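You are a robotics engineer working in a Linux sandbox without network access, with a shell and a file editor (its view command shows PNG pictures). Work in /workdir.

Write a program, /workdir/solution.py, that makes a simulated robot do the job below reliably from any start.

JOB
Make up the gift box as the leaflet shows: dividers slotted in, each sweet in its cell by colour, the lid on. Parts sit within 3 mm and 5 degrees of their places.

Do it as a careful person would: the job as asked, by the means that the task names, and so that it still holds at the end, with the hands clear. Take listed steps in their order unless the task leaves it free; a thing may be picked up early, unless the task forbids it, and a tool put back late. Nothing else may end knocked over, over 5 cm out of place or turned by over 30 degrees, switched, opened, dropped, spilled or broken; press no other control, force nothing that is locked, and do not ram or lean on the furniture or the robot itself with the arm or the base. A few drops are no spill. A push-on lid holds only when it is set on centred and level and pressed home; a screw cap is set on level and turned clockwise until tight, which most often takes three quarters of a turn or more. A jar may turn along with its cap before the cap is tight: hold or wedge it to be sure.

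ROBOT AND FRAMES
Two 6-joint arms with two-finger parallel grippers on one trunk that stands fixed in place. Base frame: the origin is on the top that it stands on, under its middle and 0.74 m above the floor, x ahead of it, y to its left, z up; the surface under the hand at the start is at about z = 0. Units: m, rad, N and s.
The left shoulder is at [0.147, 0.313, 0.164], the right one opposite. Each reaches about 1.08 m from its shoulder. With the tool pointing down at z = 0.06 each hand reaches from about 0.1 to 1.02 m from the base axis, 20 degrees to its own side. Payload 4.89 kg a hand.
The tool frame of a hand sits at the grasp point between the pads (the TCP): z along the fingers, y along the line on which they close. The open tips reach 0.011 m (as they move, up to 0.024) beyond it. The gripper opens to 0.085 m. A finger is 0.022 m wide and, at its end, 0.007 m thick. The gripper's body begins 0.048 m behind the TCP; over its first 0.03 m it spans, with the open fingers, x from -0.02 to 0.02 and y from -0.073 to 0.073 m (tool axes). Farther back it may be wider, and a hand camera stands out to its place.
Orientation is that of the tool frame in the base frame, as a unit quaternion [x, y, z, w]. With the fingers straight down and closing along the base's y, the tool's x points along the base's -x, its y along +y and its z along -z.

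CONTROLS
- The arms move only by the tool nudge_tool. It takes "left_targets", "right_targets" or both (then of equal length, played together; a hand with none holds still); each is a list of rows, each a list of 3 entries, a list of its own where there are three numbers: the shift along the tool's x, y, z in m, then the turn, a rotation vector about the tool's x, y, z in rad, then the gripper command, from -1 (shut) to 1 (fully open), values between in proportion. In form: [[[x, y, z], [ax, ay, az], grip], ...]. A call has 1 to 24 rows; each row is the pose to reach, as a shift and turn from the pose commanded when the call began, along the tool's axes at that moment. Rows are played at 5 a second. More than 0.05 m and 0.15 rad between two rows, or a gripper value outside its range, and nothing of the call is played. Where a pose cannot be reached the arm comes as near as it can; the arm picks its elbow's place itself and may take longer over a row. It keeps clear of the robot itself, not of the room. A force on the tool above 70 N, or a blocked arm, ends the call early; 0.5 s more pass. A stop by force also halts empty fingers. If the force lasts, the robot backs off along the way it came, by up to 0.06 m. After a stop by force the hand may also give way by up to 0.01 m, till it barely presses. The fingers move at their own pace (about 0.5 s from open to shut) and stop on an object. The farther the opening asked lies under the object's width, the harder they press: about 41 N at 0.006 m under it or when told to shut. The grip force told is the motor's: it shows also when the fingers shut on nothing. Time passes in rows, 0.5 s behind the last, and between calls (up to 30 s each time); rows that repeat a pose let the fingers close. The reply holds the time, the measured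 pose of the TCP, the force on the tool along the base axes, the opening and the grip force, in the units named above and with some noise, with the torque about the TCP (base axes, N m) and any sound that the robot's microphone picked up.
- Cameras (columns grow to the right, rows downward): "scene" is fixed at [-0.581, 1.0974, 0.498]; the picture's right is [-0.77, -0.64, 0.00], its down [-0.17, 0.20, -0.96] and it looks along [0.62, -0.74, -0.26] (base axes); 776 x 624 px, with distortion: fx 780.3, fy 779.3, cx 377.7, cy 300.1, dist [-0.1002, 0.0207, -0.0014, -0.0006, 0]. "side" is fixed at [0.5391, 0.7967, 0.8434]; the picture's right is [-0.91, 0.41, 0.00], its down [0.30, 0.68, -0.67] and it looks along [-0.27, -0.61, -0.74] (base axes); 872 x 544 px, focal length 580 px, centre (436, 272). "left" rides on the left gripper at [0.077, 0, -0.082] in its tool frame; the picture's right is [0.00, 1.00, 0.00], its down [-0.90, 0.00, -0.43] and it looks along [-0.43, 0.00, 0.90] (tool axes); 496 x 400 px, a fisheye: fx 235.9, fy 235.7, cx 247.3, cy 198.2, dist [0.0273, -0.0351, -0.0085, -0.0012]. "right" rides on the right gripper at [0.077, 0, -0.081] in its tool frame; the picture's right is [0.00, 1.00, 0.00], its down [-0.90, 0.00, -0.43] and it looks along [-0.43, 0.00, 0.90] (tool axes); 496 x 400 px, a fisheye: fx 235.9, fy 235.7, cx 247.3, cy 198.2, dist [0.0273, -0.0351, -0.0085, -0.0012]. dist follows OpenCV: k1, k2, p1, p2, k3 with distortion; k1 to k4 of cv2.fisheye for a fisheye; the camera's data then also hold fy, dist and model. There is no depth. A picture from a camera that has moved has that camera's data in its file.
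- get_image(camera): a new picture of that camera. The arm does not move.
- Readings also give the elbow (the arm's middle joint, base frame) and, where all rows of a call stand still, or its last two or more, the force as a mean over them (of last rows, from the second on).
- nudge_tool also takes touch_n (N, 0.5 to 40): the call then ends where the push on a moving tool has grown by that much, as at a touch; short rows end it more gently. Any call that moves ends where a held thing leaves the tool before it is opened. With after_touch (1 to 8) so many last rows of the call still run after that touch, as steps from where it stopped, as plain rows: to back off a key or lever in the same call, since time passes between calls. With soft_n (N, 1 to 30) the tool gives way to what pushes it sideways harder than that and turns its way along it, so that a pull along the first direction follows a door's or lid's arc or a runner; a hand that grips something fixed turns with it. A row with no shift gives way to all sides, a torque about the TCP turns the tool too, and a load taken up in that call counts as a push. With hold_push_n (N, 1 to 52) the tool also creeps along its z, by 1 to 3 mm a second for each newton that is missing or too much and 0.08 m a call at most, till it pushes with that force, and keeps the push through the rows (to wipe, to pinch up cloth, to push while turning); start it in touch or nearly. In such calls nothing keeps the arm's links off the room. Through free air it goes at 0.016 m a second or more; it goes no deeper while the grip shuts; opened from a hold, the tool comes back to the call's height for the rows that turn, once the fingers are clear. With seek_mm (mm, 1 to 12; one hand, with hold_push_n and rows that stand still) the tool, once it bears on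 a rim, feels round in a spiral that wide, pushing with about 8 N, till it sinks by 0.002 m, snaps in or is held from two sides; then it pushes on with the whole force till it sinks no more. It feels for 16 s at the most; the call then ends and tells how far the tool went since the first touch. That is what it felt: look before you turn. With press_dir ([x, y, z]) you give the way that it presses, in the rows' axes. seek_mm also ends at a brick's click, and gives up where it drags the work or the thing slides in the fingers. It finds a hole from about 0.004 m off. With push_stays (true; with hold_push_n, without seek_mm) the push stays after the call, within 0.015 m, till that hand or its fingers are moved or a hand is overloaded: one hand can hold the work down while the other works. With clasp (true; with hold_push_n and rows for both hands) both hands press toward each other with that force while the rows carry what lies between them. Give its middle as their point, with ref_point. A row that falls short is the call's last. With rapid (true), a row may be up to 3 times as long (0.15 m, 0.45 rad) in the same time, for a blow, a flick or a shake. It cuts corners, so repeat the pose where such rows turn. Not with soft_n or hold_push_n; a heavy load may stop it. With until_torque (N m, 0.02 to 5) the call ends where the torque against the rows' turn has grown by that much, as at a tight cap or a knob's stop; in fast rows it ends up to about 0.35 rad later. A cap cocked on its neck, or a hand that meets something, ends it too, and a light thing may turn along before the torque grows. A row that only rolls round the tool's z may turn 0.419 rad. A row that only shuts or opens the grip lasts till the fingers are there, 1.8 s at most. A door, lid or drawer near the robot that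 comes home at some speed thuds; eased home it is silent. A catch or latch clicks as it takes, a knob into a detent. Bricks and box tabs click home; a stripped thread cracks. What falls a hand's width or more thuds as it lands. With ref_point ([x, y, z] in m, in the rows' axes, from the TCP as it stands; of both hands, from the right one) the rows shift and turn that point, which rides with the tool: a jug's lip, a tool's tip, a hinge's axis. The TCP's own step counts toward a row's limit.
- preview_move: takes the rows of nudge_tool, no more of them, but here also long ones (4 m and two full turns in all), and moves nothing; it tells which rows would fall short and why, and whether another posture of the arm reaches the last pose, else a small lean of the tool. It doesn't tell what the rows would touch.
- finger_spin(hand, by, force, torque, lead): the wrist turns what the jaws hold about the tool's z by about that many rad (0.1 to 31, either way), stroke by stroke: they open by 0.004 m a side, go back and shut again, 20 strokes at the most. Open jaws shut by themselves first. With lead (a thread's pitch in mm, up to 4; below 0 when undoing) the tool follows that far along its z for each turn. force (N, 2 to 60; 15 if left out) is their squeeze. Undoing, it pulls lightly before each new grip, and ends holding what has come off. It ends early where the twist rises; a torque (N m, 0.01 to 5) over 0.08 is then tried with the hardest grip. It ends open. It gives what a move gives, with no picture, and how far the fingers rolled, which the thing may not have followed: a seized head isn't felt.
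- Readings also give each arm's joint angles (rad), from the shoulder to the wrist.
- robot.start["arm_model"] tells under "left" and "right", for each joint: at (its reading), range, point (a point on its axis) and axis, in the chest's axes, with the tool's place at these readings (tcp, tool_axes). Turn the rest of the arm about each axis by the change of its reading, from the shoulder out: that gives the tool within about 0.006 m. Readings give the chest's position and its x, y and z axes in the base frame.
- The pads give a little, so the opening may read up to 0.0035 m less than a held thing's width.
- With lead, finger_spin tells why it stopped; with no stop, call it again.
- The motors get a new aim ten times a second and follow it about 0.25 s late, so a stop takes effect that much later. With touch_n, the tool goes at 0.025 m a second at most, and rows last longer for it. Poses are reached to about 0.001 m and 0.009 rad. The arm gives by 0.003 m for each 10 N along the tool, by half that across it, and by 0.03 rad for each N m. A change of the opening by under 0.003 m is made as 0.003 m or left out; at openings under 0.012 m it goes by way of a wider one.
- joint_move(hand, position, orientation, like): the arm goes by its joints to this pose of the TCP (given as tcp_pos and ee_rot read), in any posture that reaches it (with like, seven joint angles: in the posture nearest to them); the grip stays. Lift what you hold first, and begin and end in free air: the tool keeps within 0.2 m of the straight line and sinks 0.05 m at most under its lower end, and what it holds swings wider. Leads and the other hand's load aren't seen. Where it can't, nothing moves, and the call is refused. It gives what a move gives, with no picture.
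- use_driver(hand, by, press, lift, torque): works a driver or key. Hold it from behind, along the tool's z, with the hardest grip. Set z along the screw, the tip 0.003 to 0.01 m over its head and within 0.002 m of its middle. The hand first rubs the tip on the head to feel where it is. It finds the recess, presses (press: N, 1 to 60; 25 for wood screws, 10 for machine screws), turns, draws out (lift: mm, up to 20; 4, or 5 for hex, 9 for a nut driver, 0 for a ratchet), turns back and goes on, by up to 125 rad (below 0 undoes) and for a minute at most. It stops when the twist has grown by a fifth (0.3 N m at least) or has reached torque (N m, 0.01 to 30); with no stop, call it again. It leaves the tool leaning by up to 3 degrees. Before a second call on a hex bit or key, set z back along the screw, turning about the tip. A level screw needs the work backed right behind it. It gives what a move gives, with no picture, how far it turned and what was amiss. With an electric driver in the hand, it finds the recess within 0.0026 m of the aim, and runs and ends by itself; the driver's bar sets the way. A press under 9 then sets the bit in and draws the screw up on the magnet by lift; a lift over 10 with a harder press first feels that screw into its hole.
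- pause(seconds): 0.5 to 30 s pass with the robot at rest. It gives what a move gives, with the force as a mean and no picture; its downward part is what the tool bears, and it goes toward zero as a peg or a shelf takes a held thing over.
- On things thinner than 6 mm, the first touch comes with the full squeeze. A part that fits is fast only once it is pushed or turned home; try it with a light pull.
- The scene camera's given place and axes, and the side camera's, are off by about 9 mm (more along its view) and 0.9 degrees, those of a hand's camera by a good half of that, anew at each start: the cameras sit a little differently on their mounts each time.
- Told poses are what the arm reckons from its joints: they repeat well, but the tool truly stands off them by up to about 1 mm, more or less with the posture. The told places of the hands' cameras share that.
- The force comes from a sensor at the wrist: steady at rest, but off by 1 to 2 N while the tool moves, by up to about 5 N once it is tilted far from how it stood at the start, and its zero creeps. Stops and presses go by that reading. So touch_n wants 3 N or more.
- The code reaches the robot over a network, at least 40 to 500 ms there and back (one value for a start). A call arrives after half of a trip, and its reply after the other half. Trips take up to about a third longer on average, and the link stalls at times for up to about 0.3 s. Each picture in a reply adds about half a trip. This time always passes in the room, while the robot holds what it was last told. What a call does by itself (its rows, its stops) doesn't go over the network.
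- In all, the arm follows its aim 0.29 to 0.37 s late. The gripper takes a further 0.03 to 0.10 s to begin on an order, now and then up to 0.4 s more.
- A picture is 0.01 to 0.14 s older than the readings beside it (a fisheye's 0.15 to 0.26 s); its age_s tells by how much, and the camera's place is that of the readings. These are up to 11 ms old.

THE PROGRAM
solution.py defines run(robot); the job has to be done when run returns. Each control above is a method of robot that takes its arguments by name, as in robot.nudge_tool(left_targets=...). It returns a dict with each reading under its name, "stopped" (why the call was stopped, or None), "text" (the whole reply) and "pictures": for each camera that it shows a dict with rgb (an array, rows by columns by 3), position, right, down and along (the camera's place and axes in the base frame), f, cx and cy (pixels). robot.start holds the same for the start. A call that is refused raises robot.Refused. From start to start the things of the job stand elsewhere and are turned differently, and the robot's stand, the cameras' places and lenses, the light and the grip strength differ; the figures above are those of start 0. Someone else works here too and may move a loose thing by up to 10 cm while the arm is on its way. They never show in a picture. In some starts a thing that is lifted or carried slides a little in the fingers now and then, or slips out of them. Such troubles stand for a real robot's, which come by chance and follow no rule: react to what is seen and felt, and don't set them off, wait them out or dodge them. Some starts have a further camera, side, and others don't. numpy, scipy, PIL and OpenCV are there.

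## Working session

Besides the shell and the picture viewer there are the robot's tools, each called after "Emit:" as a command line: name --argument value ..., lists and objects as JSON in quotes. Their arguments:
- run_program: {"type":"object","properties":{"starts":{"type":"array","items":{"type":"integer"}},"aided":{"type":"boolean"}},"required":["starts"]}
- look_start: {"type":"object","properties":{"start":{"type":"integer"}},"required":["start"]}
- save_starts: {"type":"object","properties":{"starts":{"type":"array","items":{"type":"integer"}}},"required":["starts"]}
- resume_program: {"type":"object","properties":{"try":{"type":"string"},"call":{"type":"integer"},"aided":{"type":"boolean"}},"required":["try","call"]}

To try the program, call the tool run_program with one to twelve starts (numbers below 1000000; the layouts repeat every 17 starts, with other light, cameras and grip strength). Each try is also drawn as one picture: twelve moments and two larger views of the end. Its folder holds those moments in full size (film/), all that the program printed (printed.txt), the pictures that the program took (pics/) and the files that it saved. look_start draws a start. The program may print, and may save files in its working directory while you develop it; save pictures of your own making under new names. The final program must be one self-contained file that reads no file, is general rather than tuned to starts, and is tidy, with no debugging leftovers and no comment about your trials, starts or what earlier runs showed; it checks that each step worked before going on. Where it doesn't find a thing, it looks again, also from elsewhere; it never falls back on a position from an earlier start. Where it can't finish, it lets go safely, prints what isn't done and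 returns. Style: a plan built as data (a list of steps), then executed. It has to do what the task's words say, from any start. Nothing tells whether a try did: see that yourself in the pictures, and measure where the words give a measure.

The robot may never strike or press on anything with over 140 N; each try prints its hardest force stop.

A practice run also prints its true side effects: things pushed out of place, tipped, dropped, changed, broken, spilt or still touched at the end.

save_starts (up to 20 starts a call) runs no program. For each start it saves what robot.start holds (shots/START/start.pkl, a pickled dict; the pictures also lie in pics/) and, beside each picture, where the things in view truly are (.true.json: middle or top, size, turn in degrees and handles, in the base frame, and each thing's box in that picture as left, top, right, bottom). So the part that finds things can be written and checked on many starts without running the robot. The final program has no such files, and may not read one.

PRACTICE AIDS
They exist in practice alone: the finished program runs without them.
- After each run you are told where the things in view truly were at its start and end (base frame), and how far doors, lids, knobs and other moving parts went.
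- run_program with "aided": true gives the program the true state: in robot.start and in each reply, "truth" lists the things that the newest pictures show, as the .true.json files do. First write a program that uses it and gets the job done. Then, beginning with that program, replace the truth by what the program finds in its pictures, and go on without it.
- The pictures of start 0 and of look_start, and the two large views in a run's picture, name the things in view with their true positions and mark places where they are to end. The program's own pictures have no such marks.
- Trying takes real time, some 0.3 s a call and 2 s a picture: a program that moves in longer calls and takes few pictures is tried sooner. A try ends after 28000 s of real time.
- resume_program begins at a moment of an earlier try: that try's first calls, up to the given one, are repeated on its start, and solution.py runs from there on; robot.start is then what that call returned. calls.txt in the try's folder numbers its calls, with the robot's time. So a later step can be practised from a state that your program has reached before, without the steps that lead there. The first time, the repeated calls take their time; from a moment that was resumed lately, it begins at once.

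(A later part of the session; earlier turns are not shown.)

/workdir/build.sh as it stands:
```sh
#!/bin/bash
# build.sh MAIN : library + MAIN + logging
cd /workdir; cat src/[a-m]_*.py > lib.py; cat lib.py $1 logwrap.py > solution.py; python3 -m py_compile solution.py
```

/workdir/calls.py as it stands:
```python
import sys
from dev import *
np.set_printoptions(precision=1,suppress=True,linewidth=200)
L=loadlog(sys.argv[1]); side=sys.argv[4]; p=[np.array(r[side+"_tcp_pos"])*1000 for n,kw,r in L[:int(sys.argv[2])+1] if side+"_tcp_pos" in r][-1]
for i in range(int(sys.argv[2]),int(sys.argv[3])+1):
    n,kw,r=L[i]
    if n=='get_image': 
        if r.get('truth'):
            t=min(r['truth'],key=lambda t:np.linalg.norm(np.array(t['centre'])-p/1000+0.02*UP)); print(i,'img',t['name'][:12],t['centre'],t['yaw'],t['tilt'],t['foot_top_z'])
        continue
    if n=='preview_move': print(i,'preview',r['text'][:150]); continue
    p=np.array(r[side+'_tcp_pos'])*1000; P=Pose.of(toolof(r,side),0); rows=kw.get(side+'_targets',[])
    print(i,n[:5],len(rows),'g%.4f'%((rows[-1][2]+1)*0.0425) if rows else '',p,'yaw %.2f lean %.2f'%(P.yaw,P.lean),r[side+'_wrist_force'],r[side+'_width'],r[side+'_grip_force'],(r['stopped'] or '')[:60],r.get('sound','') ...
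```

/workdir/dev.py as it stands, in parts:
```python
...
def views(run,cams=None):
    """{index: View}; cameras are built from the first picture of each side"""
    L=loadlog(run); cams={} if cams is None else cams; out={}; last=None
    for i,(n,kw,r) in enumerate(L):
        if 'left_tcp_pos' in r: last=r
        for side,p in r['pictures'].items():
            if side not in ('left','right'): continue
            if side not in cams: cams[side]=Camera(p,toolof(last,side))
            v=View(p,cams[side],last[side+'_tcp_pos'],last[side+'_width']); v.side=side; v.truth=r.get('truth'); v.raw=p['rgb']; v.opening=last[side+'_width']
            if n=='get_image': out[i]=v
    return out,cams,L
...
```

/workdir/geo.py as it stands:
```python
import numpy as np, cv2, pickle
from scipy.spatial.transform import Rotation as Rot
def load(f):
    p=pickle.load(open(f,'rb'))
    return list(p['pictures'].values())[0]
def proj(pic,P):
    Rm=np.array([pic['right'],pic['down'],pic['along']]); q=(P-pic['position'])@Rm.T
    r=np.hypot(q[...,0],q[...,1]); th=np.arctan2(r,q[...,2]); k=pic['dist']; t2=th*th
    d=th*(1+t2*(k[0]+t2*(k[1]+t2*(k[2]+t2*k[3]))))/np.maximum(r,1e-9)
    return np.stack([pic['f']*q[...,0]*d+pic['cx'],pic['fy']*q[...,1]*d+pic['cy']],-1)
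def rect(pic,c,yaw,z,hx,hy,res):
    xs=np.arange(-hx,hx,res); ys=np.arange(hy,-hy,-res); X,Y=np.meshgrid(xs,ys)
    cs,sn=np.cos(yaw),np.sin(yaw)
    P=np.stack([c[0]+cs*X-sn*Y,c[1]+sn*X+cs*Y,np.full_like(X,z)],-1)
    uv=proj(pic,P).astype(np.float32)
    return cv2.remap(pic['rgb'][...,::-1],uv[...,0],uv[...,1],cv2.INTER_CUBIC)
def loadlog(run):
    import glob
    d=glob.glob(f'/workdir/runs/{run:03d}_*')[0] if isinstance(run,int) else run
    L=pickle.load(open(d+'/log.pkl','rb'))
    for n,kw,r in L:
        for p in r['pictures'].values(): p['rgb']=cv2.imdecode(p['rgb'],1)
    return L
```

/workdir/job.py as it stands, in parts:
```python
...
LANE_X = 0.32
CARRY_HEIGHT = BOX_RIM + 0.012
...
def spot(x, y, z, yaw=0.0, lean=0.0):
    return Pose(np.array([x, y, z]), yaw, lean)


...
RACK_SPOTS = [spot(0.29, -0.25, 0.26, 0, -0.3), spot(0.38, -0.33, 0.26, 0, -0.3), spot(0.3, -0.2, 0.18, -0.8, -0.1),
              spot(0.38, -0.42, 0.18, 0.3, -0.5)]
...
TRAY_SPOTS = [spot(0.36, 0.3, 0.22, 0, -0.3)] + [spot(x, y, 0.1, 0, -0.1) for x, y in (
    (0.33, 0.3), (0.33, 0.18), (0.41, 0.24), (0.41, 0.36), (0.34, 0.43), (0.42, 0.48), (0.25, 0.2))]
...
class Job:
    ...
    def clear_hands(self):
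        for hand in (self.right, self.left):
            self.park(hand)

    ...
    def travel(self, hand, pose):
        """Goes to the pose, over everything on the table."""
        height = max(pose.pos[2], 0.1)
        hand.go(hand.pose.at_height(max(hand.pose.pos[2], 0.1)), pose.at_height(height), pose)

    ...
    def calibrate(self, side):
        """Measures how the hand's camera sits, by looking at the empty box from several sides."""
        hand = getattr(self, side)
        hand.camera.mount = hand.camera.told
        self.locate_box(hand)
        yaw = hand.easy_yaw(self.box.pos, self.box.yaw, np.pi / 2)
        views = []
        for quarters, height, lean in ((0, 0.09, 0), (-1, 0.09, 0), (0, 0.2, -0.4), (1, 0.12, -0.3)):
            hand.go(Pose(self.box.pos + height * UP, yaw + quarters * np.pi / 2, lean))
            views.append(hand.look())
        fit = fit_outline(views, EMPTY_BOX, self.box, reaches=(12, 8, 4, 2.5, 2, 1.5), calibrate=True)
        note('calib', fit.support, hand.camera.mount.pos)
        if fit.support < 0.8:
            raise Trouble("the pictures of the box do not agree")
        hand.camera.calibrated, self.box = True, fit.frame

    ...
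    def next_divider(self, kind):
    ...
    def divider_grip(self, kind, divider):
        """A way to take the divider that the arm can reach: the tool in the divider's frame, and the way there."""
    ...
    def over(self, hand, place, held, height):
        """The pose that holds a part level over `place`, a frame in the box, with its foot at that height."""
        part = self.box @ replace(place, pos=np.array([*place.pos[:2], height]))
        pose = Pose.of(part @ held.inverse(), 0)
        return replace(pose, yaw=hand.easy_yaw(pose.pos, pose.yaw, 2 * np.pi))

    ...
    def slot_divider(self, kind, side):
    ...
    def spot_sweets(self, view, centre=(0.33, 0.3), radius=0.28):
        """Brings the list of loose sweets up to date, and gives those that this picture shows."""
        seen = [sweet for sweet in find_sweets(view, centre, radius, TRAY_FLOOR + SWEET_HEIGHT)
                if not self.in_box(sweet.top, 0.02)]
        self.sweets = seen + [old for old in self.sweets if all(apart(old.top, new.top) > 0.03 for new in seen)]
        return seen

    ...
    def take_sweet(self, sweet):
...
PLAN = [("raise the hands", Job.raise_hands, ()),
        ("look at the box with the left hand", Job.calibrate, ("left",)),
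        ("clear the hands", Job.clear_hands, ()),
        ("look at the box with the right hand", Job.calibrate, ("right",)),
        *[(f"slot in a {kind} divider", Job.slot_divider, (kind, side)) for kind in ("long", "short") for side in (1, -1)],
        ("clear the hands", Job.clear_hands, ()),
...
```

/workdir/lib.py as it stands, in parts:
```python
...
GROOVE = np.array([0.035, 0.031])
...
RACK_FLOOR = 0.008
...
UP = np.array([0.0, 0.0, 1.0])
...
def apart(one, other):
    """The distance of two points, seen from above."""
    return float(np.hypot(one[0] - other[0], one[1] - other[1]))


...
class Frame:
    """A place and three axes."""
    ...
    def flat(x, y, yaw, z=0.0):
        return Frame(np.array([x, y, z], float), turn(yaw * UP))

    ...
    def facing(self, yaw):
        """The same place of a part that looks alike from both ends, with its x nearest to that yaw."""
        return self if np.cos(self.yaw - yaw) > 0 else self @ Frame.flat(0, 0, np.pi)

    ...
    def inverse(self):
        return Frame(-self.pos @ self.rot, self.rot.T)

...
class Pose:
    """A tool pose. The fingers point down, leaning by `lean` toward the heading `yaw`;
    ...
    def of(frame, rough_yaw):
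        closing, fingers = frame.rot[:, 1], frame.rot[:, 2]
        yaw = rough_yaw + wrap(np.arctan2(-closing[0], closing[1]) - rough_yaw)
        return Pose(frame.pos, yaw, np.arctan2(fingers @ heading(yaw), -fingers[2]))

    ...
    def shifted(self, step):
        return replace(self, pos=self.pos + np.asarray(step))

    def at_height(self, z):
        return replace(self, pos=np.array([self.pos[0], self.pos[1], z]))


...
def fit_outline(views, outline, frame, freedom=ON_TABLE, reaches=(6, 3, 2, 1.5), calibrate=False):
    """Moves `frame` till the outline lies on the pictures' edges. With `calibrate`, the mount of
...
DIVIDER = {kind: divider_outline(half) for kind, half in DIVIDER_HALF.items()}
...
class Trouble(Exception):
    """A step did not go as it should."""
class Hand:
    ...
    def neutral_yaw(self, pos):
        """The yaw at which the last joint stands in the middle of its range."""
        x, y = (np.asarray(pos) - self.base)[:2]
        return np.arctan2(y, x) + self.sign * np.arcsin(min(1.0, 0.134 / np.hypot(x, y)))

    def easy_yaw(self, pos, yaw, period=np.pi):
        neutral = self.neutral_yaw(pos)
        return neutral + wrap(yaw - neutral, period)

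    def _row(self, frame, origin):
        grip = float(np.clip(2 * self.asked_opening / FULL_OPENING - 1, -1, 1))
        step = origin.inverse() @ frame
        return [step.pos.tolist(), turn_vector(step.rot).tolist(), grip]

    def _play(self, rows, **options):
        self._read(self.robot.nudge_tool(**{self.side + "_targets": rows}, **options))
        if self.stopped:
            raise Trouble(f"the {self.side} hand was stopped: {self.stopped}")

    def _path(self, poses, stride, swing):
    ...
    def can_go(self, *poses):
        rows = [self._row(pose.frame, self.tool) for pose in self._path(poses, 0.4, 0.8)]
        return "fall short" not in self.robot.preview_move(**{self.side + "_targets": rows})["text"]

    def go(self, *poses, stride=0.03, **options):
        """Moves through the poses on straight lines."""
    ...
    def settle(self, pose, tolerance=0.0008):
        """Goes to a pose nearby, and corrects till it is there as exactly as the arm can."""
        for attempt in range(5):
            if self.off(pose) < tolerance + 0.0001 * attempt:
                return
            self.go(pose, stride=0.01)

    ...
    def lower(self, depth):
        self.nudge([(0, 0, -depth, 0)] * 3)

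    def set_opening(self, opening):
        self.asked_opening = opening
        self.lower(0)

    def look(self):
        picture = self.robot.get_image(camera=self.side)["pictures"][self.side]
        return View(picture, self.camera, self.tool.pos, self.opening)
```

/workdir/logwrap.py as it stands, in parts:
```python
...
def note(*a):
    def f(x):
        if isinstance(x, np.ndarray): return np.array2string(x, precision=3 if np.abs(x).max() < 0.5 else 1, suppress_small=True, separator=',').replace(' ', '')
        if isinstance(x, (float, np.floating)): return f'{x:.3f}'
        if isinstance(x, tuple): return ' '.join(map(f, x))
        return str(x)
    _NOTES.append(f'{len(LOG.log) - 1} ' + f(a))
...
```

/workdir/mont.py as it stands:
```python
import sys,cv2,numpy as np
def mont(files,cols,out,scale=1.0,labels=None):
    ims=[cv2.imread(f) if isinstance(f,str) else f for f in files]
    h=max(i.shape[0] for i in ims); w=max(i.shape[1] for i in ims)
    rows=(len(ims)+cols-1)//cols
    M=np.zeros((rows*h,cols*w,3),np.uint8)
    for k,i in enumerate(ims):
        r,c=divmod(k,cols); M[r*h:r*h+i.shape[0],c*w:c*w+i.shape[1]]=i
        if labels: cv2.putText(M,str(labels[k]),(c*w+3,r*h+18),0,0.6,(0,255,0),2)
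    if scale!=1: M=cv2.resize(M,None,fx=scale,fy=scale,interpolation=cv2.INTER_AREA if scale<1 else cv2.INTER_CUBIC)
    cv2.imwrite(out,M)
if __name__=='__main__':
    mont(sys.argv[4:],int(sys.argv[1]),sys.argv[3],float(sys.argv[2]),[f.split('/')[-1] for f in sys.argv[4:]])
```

View /workdir/v/a.png

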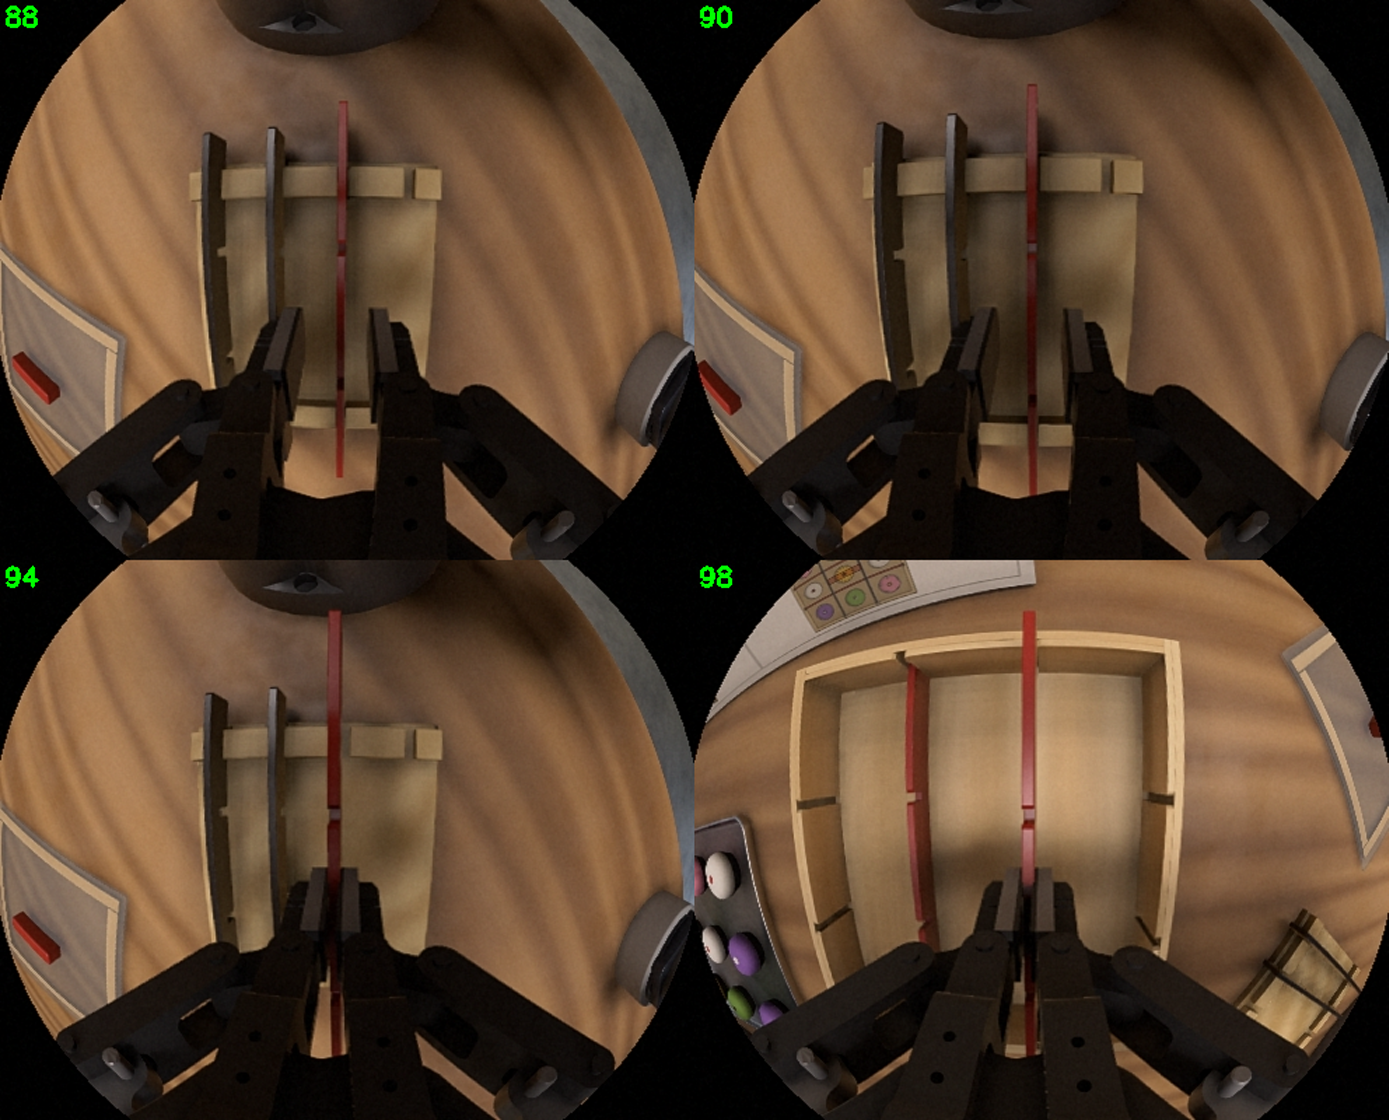

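View /workdir/v/b.png

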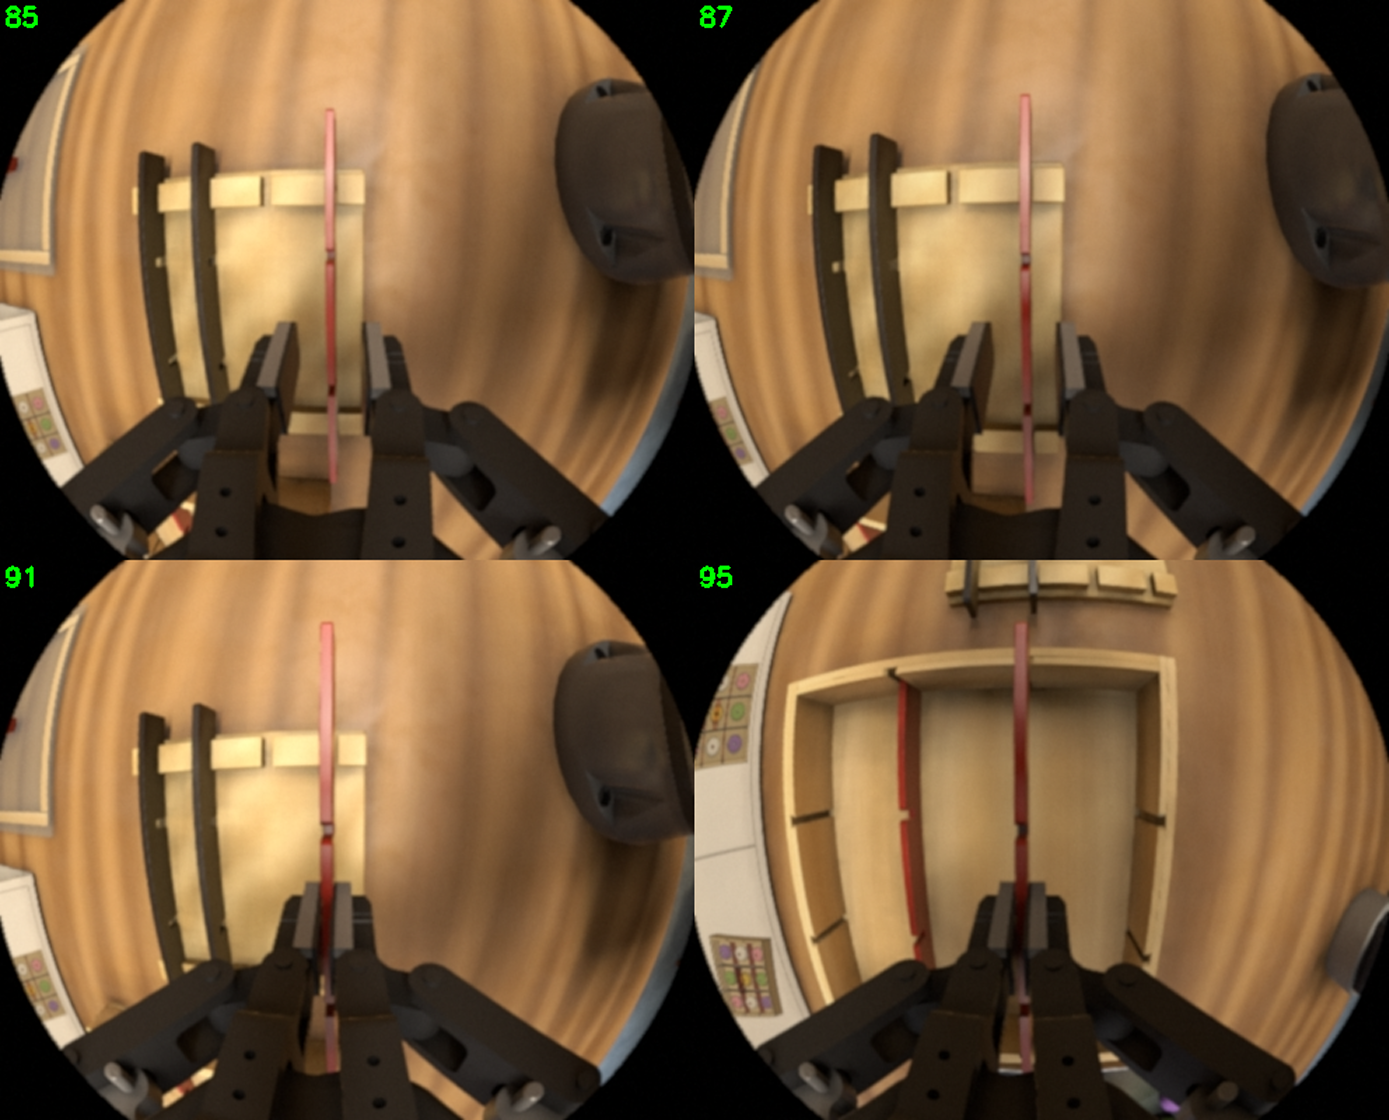

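```bash
cd /workdir; for s in 0 2 3 4 10 11 12 15; do echo == $s $(grep -c 'STEP put the' runs/014_start$s/notes.txt); grep -E ' hold |TROUBLE' runs/014_start$s/notes.txt | cut -c1-130 | sed 's/ hold//' | tr '\n' '|'; echo; done; python3 - <<'E'
import json,glob
for s in range(17):
    T=[]
    for fn in glob.glob(f'shots/{s}/pics/*.true.json'):
        J=json.load(open(fn)); J=J if isinstance(J,list) else J.get('things',J)
        T+=J
    def g(n):
        c=[t for t in T if n in t['name']]
        return (c[0]['centre'][:2],c[0]['yaw']) if c else None
    print(s,g('wooden'),g('holder') or g('rack'),g('lid'),g('tray'))
print(sorted({t['name'] for t in T})); print([t for t in T if 'mochi' in t['name']][0])
E
```

```text
== 0 10
250 0.039 1.400|275 0.040 6.000|300 0.040 3.700|326 0.040 4.200|352 0.039 2.100|377 0.040 4.400|402 0.039 2.600|431 0.040 4.900|450 0.039 2.000|477 0.040 4.900|
== 2 5
235 0.039 0.700|235 TROUBLE the fingers missed the pink sweet|245 0.040 2.900|271 0.040 1.900|296 0.038 0.700|296 TROUBLE the fingers missed the purple sweet|309 TROUBLE the left hand was stopped: stopped in row 3 (left hand): the held thing left the tool; the commanded pose is now the m|
== 3 11
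273 0.040 3.600|298 0.039 1.200|323 0.040 5.100|349 0.039 1.700|377 0.038 0.900|397 0.039 1.400|422 0.039 2.900|447 0.040 5.600|475 0.040 3.900|493 0.040 5.200|518 0.039 2.300|549 TROUBLE the lid is not where it was seen|
== 4 0
61 TROUBLE the right hand was stopped: stopped in row 6 (right hand): the held thing left the tool; the commanded pose is now the |156 TROUBLE the right hand was stopped: stopped in row 6 (right hand): the held thing left the tool; the commanded pose is now the|171 TROUBLE a long divider was not found|186 TROUBLE a long divider was not found|
== 10 0
113 TROUBLE the right hand was stopped: stopped in row 3 (right hand): the held thing left the tool; the commanded pose is now the|123 TROUBLE a long divider was not found|138 TROUBLE a long divider was not found|
== 11 7
250 0.039 1.400|275 0.040 2.600|300 0.039 1.200|325 0.040 3.000|351 TROUBLE the yellow sweet is not where it was seen|378 TROUBLE a yellow sweet was not found|395 TROUBLE the yellow sweet is not where it was seen|
== 12 13
271 0.039 0.900|295 0.039 1.400|320 0.039 0.100|320 TROUBLE the fingers missed the purple sweet|330 0.040 2.600|356 0.040 2.100|384 0.039 1.300|402 0.040 2.600|427 0.039 0.500|427 TROUBLE the fingers missed the white sweet|439 TROUBLE the white sweet is not where it was seen|449 0.039 1.600|475 0.040 2.400|500 0.039 2.400|525 0.040 2.400|
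== 15 1
238 TROUBLE the left hand was stopped: stopped in row 3 (left hand): the held thing left the tool; the commanded pose is now the m|
0 ([0.345, 0.048], 8.0) None ([0.48, -0.245], 9.0) None
1 ([0.362, 0.014], -4.0) None ([0.462, -0.342], 122.0) None
2 ([0.325, 0.047], -84.0) None ([0.429, -0.294], 115.0) None
3 ([0.332, -0.114], -83.0) None ([0.491, -0.45], 89.0) None
4 ([0.327, -0.093], -86.0) None ([0.564, -0.355], -173.0) None
5 ([0.36, 0.01], -90.0) None ([0.499, -0.303], -110.0) None
6 ([0.293, 0.046], 90.0) None ([0.479, -0.328], 67.0) None
7 ([0.294, 0.021], 33.0) None ([0.501, -0.306], -96.0) None
8 ([0.357, -0.065], -88.0) None ([0.598, -0.417], 0.0) None
9 ([0.352, -0.095], 91.0) None ([0.52, -0.396], -43.0) None
10 ([0.288, 0.025], -173.0) None ([0.478, -0.356], 61.0) None
11 ([0.276, -0.052], -167.0) None ([0.569, -0.293], 9.0) None
12 ([0.345, -0.125], 175.0) None ([0.512, -0.418], -61.0) None
13 ([0.363, 0.009], -91.0) None ([0.45, -0.365], -47.0) None
14 ([0.318, -0.104], -67.0) None ([0.55, -0.432], -135.0) None
15 ([0.33, 0.005], -98.0) None ([0.471, -0.295], -81.0) None
16 ([0.289, -0.004], -169.0) None ([0.539, -0.372], 109.0) None
['clear lid', 'gift box leaflet', 'green mochi sweet', 'long divider', 'pink mochi sweet', 'purple mochi sweet', 'short divider', 'white mochi sweet', 'wooden gift box', 'yellow mochi sweet']
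{'name': 'pink mochi sweet', 'centre': [0.416, 0.32, 0.02], 'size': [0.04, 0.04, 0.031], 'yaw': -97.0, 'tilt': 0, 'foot_top_z': [0.004, 0.035], 'box': [348, 320, 364, 337]}
```

```bash
cd /workdir; python3 - <<'E'
from dev import *
import re
for s in (0,2,3,11,12,15):
    L=pickle.load(open(f'runs/014_start{s}/log.pkl','rb'))
    out=[];prev=None;mx=max(r.get('right_grip_force',0) for n,kw,r in L)
    for i,(n,kw,r) in enumerate(L):
        if n=='nudge_tool' and 'left_targets' in kw:
            a=(kw['left_targets'][-1][2]+1)*0.0425
            if abs(a-0.038)<1e-5 and prev and prev>0.04:
                nxt=[q for _,_,q in L[i+1:i+3] if 'left_width' in q][:1]
                out.append('%.1f/%.1f'%(r['left_width']*1000,r['left_grip_force'])+('>%.1f'%nxt[0]['left_grip_force'] if nxt else '')+('S' if r['stopped'] else ''))
            if abs(a-0.043)<1e-5 and prev<0.04: fr=r['left_width']
            prev=a
    print(s,mx,' '.join(out))
    print('  free',sorted({(round((kw['left_targets'][-1][2]+1)*0.0425,4),round(r['left_width'],4)) for n,kw,r in L if n=='nudge_tool' and 'left_targets' in kw and r['left_grip_force']<0.4 and kw['left_targets'][-1][2]<0.3})[:14])
E
python3 calls.py runs/014_start15 232 240 left; python3 calls.py runs/014_start2 292 311 left
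```

```text
0 41.8 38.7/1.4>1.5 40.0/6.0>5.8 39.7/3.7>4.3 40.0/4.2>3.9 38.7/2.1>1.8 40.0/4.4>4.7 39.1/2.6>2.0 39.7/4.9>5.3 38.7/2.0>1.0 40.0/4.9>4.6
  free [(0.043, 0.0428), (0.043, 0.0431), (0.043, 0.0437), (0.053, 0.0527), (0.053, 0.0533), (0.053, 0.0536)]
2 20.3 39.2/0.7>0.8 40.0/2.9>3.3 39.6/1.9>2.2 38.5/0.7>0.5 39.6/1.6S
  free [(0.043, 0.0433), (0.053, 0.0529), (0.053, 0.0533)]
3 41.6 40.0/3.6>3.4 39.3/1.2>1.6 39.5/5.1>5.4 38.7/1.7>1.5 38.5/0.9>1.0 39.3/1.4>1.0 39.3/2.9>3.6 40.0/5.6>5.3 39.5/3.9>4.2 39.5/5.2>4.8 38.7/2.3>2.0
  free [(0.038, 0.0385), (0.043, 0.0429), (0.043, 0.0432), (0.043, 0.0437), (0.053, 0.0528), (0.053, 0.0533), (0.053, 0.0536)]
11 18.3 39.0/1.4>0.3 39.7/2.6>2.0 39.0/1.2>1.7 39.7/3.0>2.9
  free [(0.038, 0.039), (0.043, 0.0429), (0.043, 0.0432), (0.053, 0.0528), (0.053, 0.0531)]
12 22.4 39.3/0.9>1.5 38.9/1.4>0.9 38.9/0.1>0.0 39.9/2.6>2.6 39.7/2.1>1.7 38.9/1.3>1.0 39.7/2.6>2.6 38.9/0.5>0.7 39.3/1.6>0.6 39.7/2.4>1.9 39.3/2.4>1.7 39.7/2.4>2.8
  free [(0.038, 0.0389), (0.043, 0.0428), (0.043, 0.0433), (0.043, 0.0437), (0.053, 0.0527), (0.053, 0.0531), (0.053, 0.0536)]
15 35.9 39.4/3.3S
  free [(0.053, 0.053)]
232 preview every row is in reach
233 nudge 7 g0.0530 [362.7 327.9  88. ] yaw 0.14 lean 0.00 [0.9, 0.2, 0.3] 0.053 0.0   []
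235 nudge 4 g0.0530 [363.3 328.   64.1] yaw 0.14 lean -0.00 [1.6, 0.9, 0.4] 0.053 0.0   []
237 nudge 9 g0.0530 [362.8 329.1  33.8] yaw 0.14 lean -0.01 [0.9, 0.1, 0.4] 0.053 0.1   []
238 nudge 3 g0.0380 [362.8 329.   34.1] yaw 0.14 lean 0.00 [0.9, 0.4, 0.7] 0.0394 3.3 stopped in row 3 (left hand): the held thing left the tool;   []
292 img purple mochi [0.318, 0.27, 0.02] 132.0 0 [0.004, 0.035]
293 nudge 4 g0.0530 [318.2 270.8  64.5] yaw -0.06 lean -0.00 [-0.8, 0.1, 0.3] 0.0533 0.0   []
294 img purple mochi [0.318, 0.27, 0.02] 132.0 0 [0.004, 0.035]
295 nudge 9 g0.0530 [319.2 270.3  33.8] yaw -0.06 lean 0.01 [-0.5, -0.1, 0.7] 0.0533 0.0   []
296 nudge 3 g0.0380 [319.2 270.3  33.8] yaw -0.06 lean 0.01 [-0.4, -0.5, 1.0] 0.0385 0.7   []
297 img purple mochi [0.318, 0.27, 0.02] 132.0 0 [0.004, 0.035]
298 nudge 14 g0.0380 [319.1 270.3 159.8] yaw -0.06 lean 0.01 [-1.2, -0.1, -0.7] 0.0385 0.5   []
299 img purple mochi [0.318, 0.271, 0.146] 132.0 0 [0.13, 0.161]
300 preview left hand would fall short: row 3 (row 3: the arm would meet the robot's body; short by 0.01 m and 0.0 rad; another posture of the arm reaches the las
301 preview left hand would fall short: row 3 (row 3: the arm would meet the robot's body; short by 0.01 m and 0.0 rad; another posture of the arm reaches the las
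302 preview left hand would fall short: row 3 (row 3: the arm would meet the robot's body; short by 0.01 m and 0.0 rad; another posture of the arm reaches the las
303 preview every row is in reach
304 nudge 11 g0.0530 [247.8 266.8  87.6] yaw -0.68 lean -0.30 [-0.4, -0.8, 1.1] 0.0533 0.0   ['heard']
305 img purple mochi [0.244, 0.271, 0.02] -16.0 0 [0.004, 0.035]
306 nudge 4 g0.0530 [248.4 267.8  63.6] yaw -0.69 lean -0.30 [0.2, -1.3, 1.4] 0.0533 0.0   []
307 img purple mochi [0.244, 0.271, 0.02] -16.0 0 [0.004, 0.035]
308 nudge 9 g0.0530 [248.5 268.1  33. ] yaw -0.68 lean -0.30 [0.3, -1.3, 1.6] 0.0533 0.1   []
309 nudge 3 g0.0380 [248.5 268.   33.2] yaw -0.68 lean -0.30 [-0.3, -0.8, 2.2] 0.0396 1.6 stopped in row 3 (left hand): the held thing left the tool;   []
310 img purple mochi [0.244, 0.271, 0.02] -16.0 0 [0.004, 0.035]Traceback (most recent call last):
  File "/workdir/calls.py", line 6, in <module>
    n,kw,r=L[i]
           ~^^^
IndexError: list index out of range
Traceback (most recent call last):
  File "/workdir/calls.py", line 6, in <module>
    n,kw,r=L[i]
           ~^^^
IndexError: list index out of range
```

```bash
cd /workdir; grep -h ' grip ' runs/014_start*/notes.txt | awk '{print $3,$4}' | sort | uniq -c; python3 - <<'E'
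import pickle
L=pickle.load(open('runs/014_start2/log.pkl','rb'))
print(L[304][2]['heard'], L[304][2]['text'][:900]); print(L[309][2]['stopped']); print([k for k in L[309][2]])
L=pickle.load(open('runs/014_start4/log.pkl','rb'))
for i in (61,156): print(L[i][2]['stopped'],L[i][2].get('heard'),L[i][2]['right_width'],L[i][2]['right_grip_force'])
E
cat > exp.py <<'E'

def run(robot):
    job = Job(robot); hand = job.right
    rng = np.random.default_rng(int(abs(robot.start['left_tcp_pos'][0]) * 1e6 + robot.start['pictures']['left']['f'] * 1000))
    for name, action, arguments in PLAN[:4]:
        for k in range(3):
            try: action(job, *arguments); break
            except Trouble as t: note('T', str(t))
    job.travel(hand, RACK_SPOTS[0]); truth = robot.get_image(camera='right')['truth']
    for t in truth:
        if 'divider' not in t['name']: continue
        d = Frame.flat(*t['centre'][:2], np.radians(t['yaw']), RACK_FLOOR)
        if apart(d.pos, hand.base) > 0.23: continue
        easy = hand.easy_yaw(d.pos, d.yaw); other = easy - np.pi * np.sign(easy - hand.neutral_yaw(d.pos))
        for yaw in (easy, other):
            res = []
            for lean in (-0.26, -0.5, -0.65, -0.78):
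                ok = None
                for along in (0, 0.03, 0.05, 0.07, 0.09):
                    grip = spot(along, 0, 0.0075 + 0.0245 * np.cos(lean) + 0.004 * abs(lean), 0, lean).frame
                    pose = Pose.of(d.facing(yaw) @ grip, yaw); hover = pose.shifted(0.05 * UP)
                    lane = replace(hover, pos=np.array([LANE_X, max(hover.pos[1], -0.25), hover.pos[2]]))
                    inward = 0.004 * (hand.base - pose.pos) / np.linalg.norm(hand.base - pose.pos)
                    if hand.can_go(lane, hover, pose.shifted(inward), hover.shifted(inward)): ok = along; break
                res.append(ok)
            note('reach', t['name'], d.pos, round(apart(d.pos, hand.base), 3), round(yaw, 2), res)
    first = rng.random() < 0.5
    for n, (kind, side) in enumerate([('long', 1), ('long', -1), ('short', 1), ('short', -1)]):
        try:
            if n == 0 and first:
                job.slot_divider(kind, side); continue
            part, grip, route = job.divider_grip(kind, job.next_divider(kind))
            hand.asked_opening = 0.024; hand.go(*route)
            fit = fit_outline([hand.look()], DIVIDER[kind], part, (0.003, 0.01, 0, 0, 0, 0.05), (4, 3, 2, 1.5))
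            if fit.support < 0.5: raise Trouble('not there')
            part = fit.frame; pose = Pose.of(part @ grip, hand.pose.yaw)
            hand.settle(pose.shifted(0.03 * UP)); hand.go(pose, stride=0.005, touch_n=6); hand.set_opening(0)
            if not 0.002 < hand.opening < 0.006: raise Trouble('missed')
            held = hand.tool.inverse() @ part
            x, y, yaw = (0, side * GROOVE[1], 0) if kind == "long" else (side * GROOVE[0], 0, np.pi / 2)
            hand.go(pose.shifted(0.015 * UP), stride=0.01)
            place = min([Frame.flat(x, y, yaw + k * np.pi) for k in (0, 1)], key=lambda p: (lambda q: abs(q.yaw - hand.neutral_yaw(q.pos)) - 6 * q.lean * np.cos(q.yaw))(job.over(hand, p, held, 0)))
            path = hand._path([route[2]], 0.01, 0.11); keep = hand.pose; hand.pose = route[2]
            path += hand._path([route[1], job.over(hand, place, held, CARRY_HEIGHT)], 0.03, 0.11); hand.pose = keep
            path += path[-1:] * 2
            k = int(len(path) * rng.uniform(0.05, 1.0) ** (0.6 if n < 2 else 1.3))
            rows = []; origin = hand.tool
            if k > 18:
                hand._play([hand._row(p.frame, origin) for p in path[:k - 6]][:24]); cut = min(k - 6, 24); origin = path[cut - 1].frame; path = path[cut:]; k -= cut
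            for i, p in enumerate(path[:k + 3]):
                hand.asked_opening = 0.012 if i >= k else 0
                rows.append(hand._row(p.frame, origin))
            hand._play(rows[:24]); hand.set_opening(0.012)
            p = hand.pose.pos.copy(); note('DROP', kind, k, len(path), p)
            hand.go(hand.pose.at_height(0.12))
            hand.asked_opening = 0.085
            x = max(p[0] + 0.08, 0.3)
            for pose in (spot(x, p[1] - 0.09, 0.17, 0, -0.3), spot(x + 0.13, p[1], 0.15, 0, -0.7), spot(x, p[1] + 0.09, 0.17, 0, -0.3)):
                if hand.can_go(pose): hand.go(pose); hand.look()
                else: note('no view')
            note('SEEN')
        except Trouble as t:
            note('T', str(t))
            try: hand.set_opening(0.016); hand.go(hand.pose.at_height(0.16), stride=0.01)
            except Trouble: pass
    job.clear_hands()
    hand = job.left
    job.travel(hand, TRAY_SPOTS[0]); job.spot_sweets(hand.look())
    sweet = max(job.sweets, key=lambda s: apart(s.top, hand.base)); job.sweets.remove(sweet)
    try: job.take_sweet(sweet)
    except Trouble as t: note('T', str(t)); return
    hand.go(hand.pose.shifted(-0.052 * UP), stride=0.005); hand.set_opening(0.045)
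    try: hand.set_opening(rng.choice([0.0372, 0.0365, 0.035, 0.033]))
    except Trouble as t: note('T', str(t))
    hand.lower(0); hand.lower(0); note('SQUEEZE', sweet.colour, hand.asked_opening, hand.opening, hand.squeeze)
    hand.set_opening(0.05); hand.go(hand.pose.shifted(0.06 * UP)); hand.look()
E
sed '/^def run(robot)/,$d' job.py > /tmp/j.py; cat /tmp/j.py exp.py > /tmp/m.py; ./build.sh /tmp/m.py
```

```text
      8 -0.260 0
      1 -0.260 0.008
      2 -0.500 0.004
      3 -0.500 0.030
      6 -0.650 0.035
     15 0 0
thud time_s: 441.5
left_tcp_pos: [0.2478, 0.2668, 0.0876]
left_ee_rot: [0.328, 0.933, 0.049, -0.139]
left_wrist_force: [-0.4, -0.8, 1.1]
left_torque: [0.09, -0.08, -0.05]
left_width: 0.0533
left_grip_force: 0.0
left_joint angles: [0.239, -0.33, 0.0, 2.498, 1.897, 1.695, -0.419]
left_elbow: [-0.076, 0.4462, 0.566]
right_tcp_pos: [0.3808, -0.5509, 0.2979]
right_ee_rot: [0.0, 1.0, 0.002, -0.002]
right_wrist_force: [-0.4, 0.5, -0.5]
right_torque: [-0.08, -0.05, -0.01]
right_width: 0.0159
right_grip_force: 0.1
right_joint angles: [-0.784, -0.415, 0.0, 2.018, 1.599, 1.571, -0.785]
right_elbow: [-0.0561, -0.2941, 0.5529]
left joints allow a turn about the tool's z of: [2.618, -3.491]
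chest position: [0.0, 0.0002, 0.1641]
chest axes: [[1.0, 0.0, 0.0], [0.0, 1.0, 0.0], [0.0, 0.0, 1.0]]
heard: thud
stopped in row 3 (left hand): the held thing left the tool; the commanded pose is now the measured one
['stopped', 'text', 'time_s', 'left_tcp_pos', 'left_ee_rot', 'left_wrist_force', 'left_mean force', 'left_torque', 'left_width', 'left_grip_force', 'left_joint angles', 'left_elbow', 'right_tcp_pos', 'right_ee_rot', 'right_wrist_force', 'right_mean force', 'right_torque', 'right_width', 'right_grip_force', 'right_joint angles', 'right_elbow', "left joints allow a turn about the tool's z of", 'chest position', 'chest axes', 'stopped in row 3 (left hand)', 'truth', 'pictures']
stopped in row 6 (right hand): the held thing left the tool; the commanded pose is now the measured one None 0.0 31.8
stopped in row 6 (right hand): the held thing left the tool; the commanded pose is now the measured one None 0.0 31.1
```

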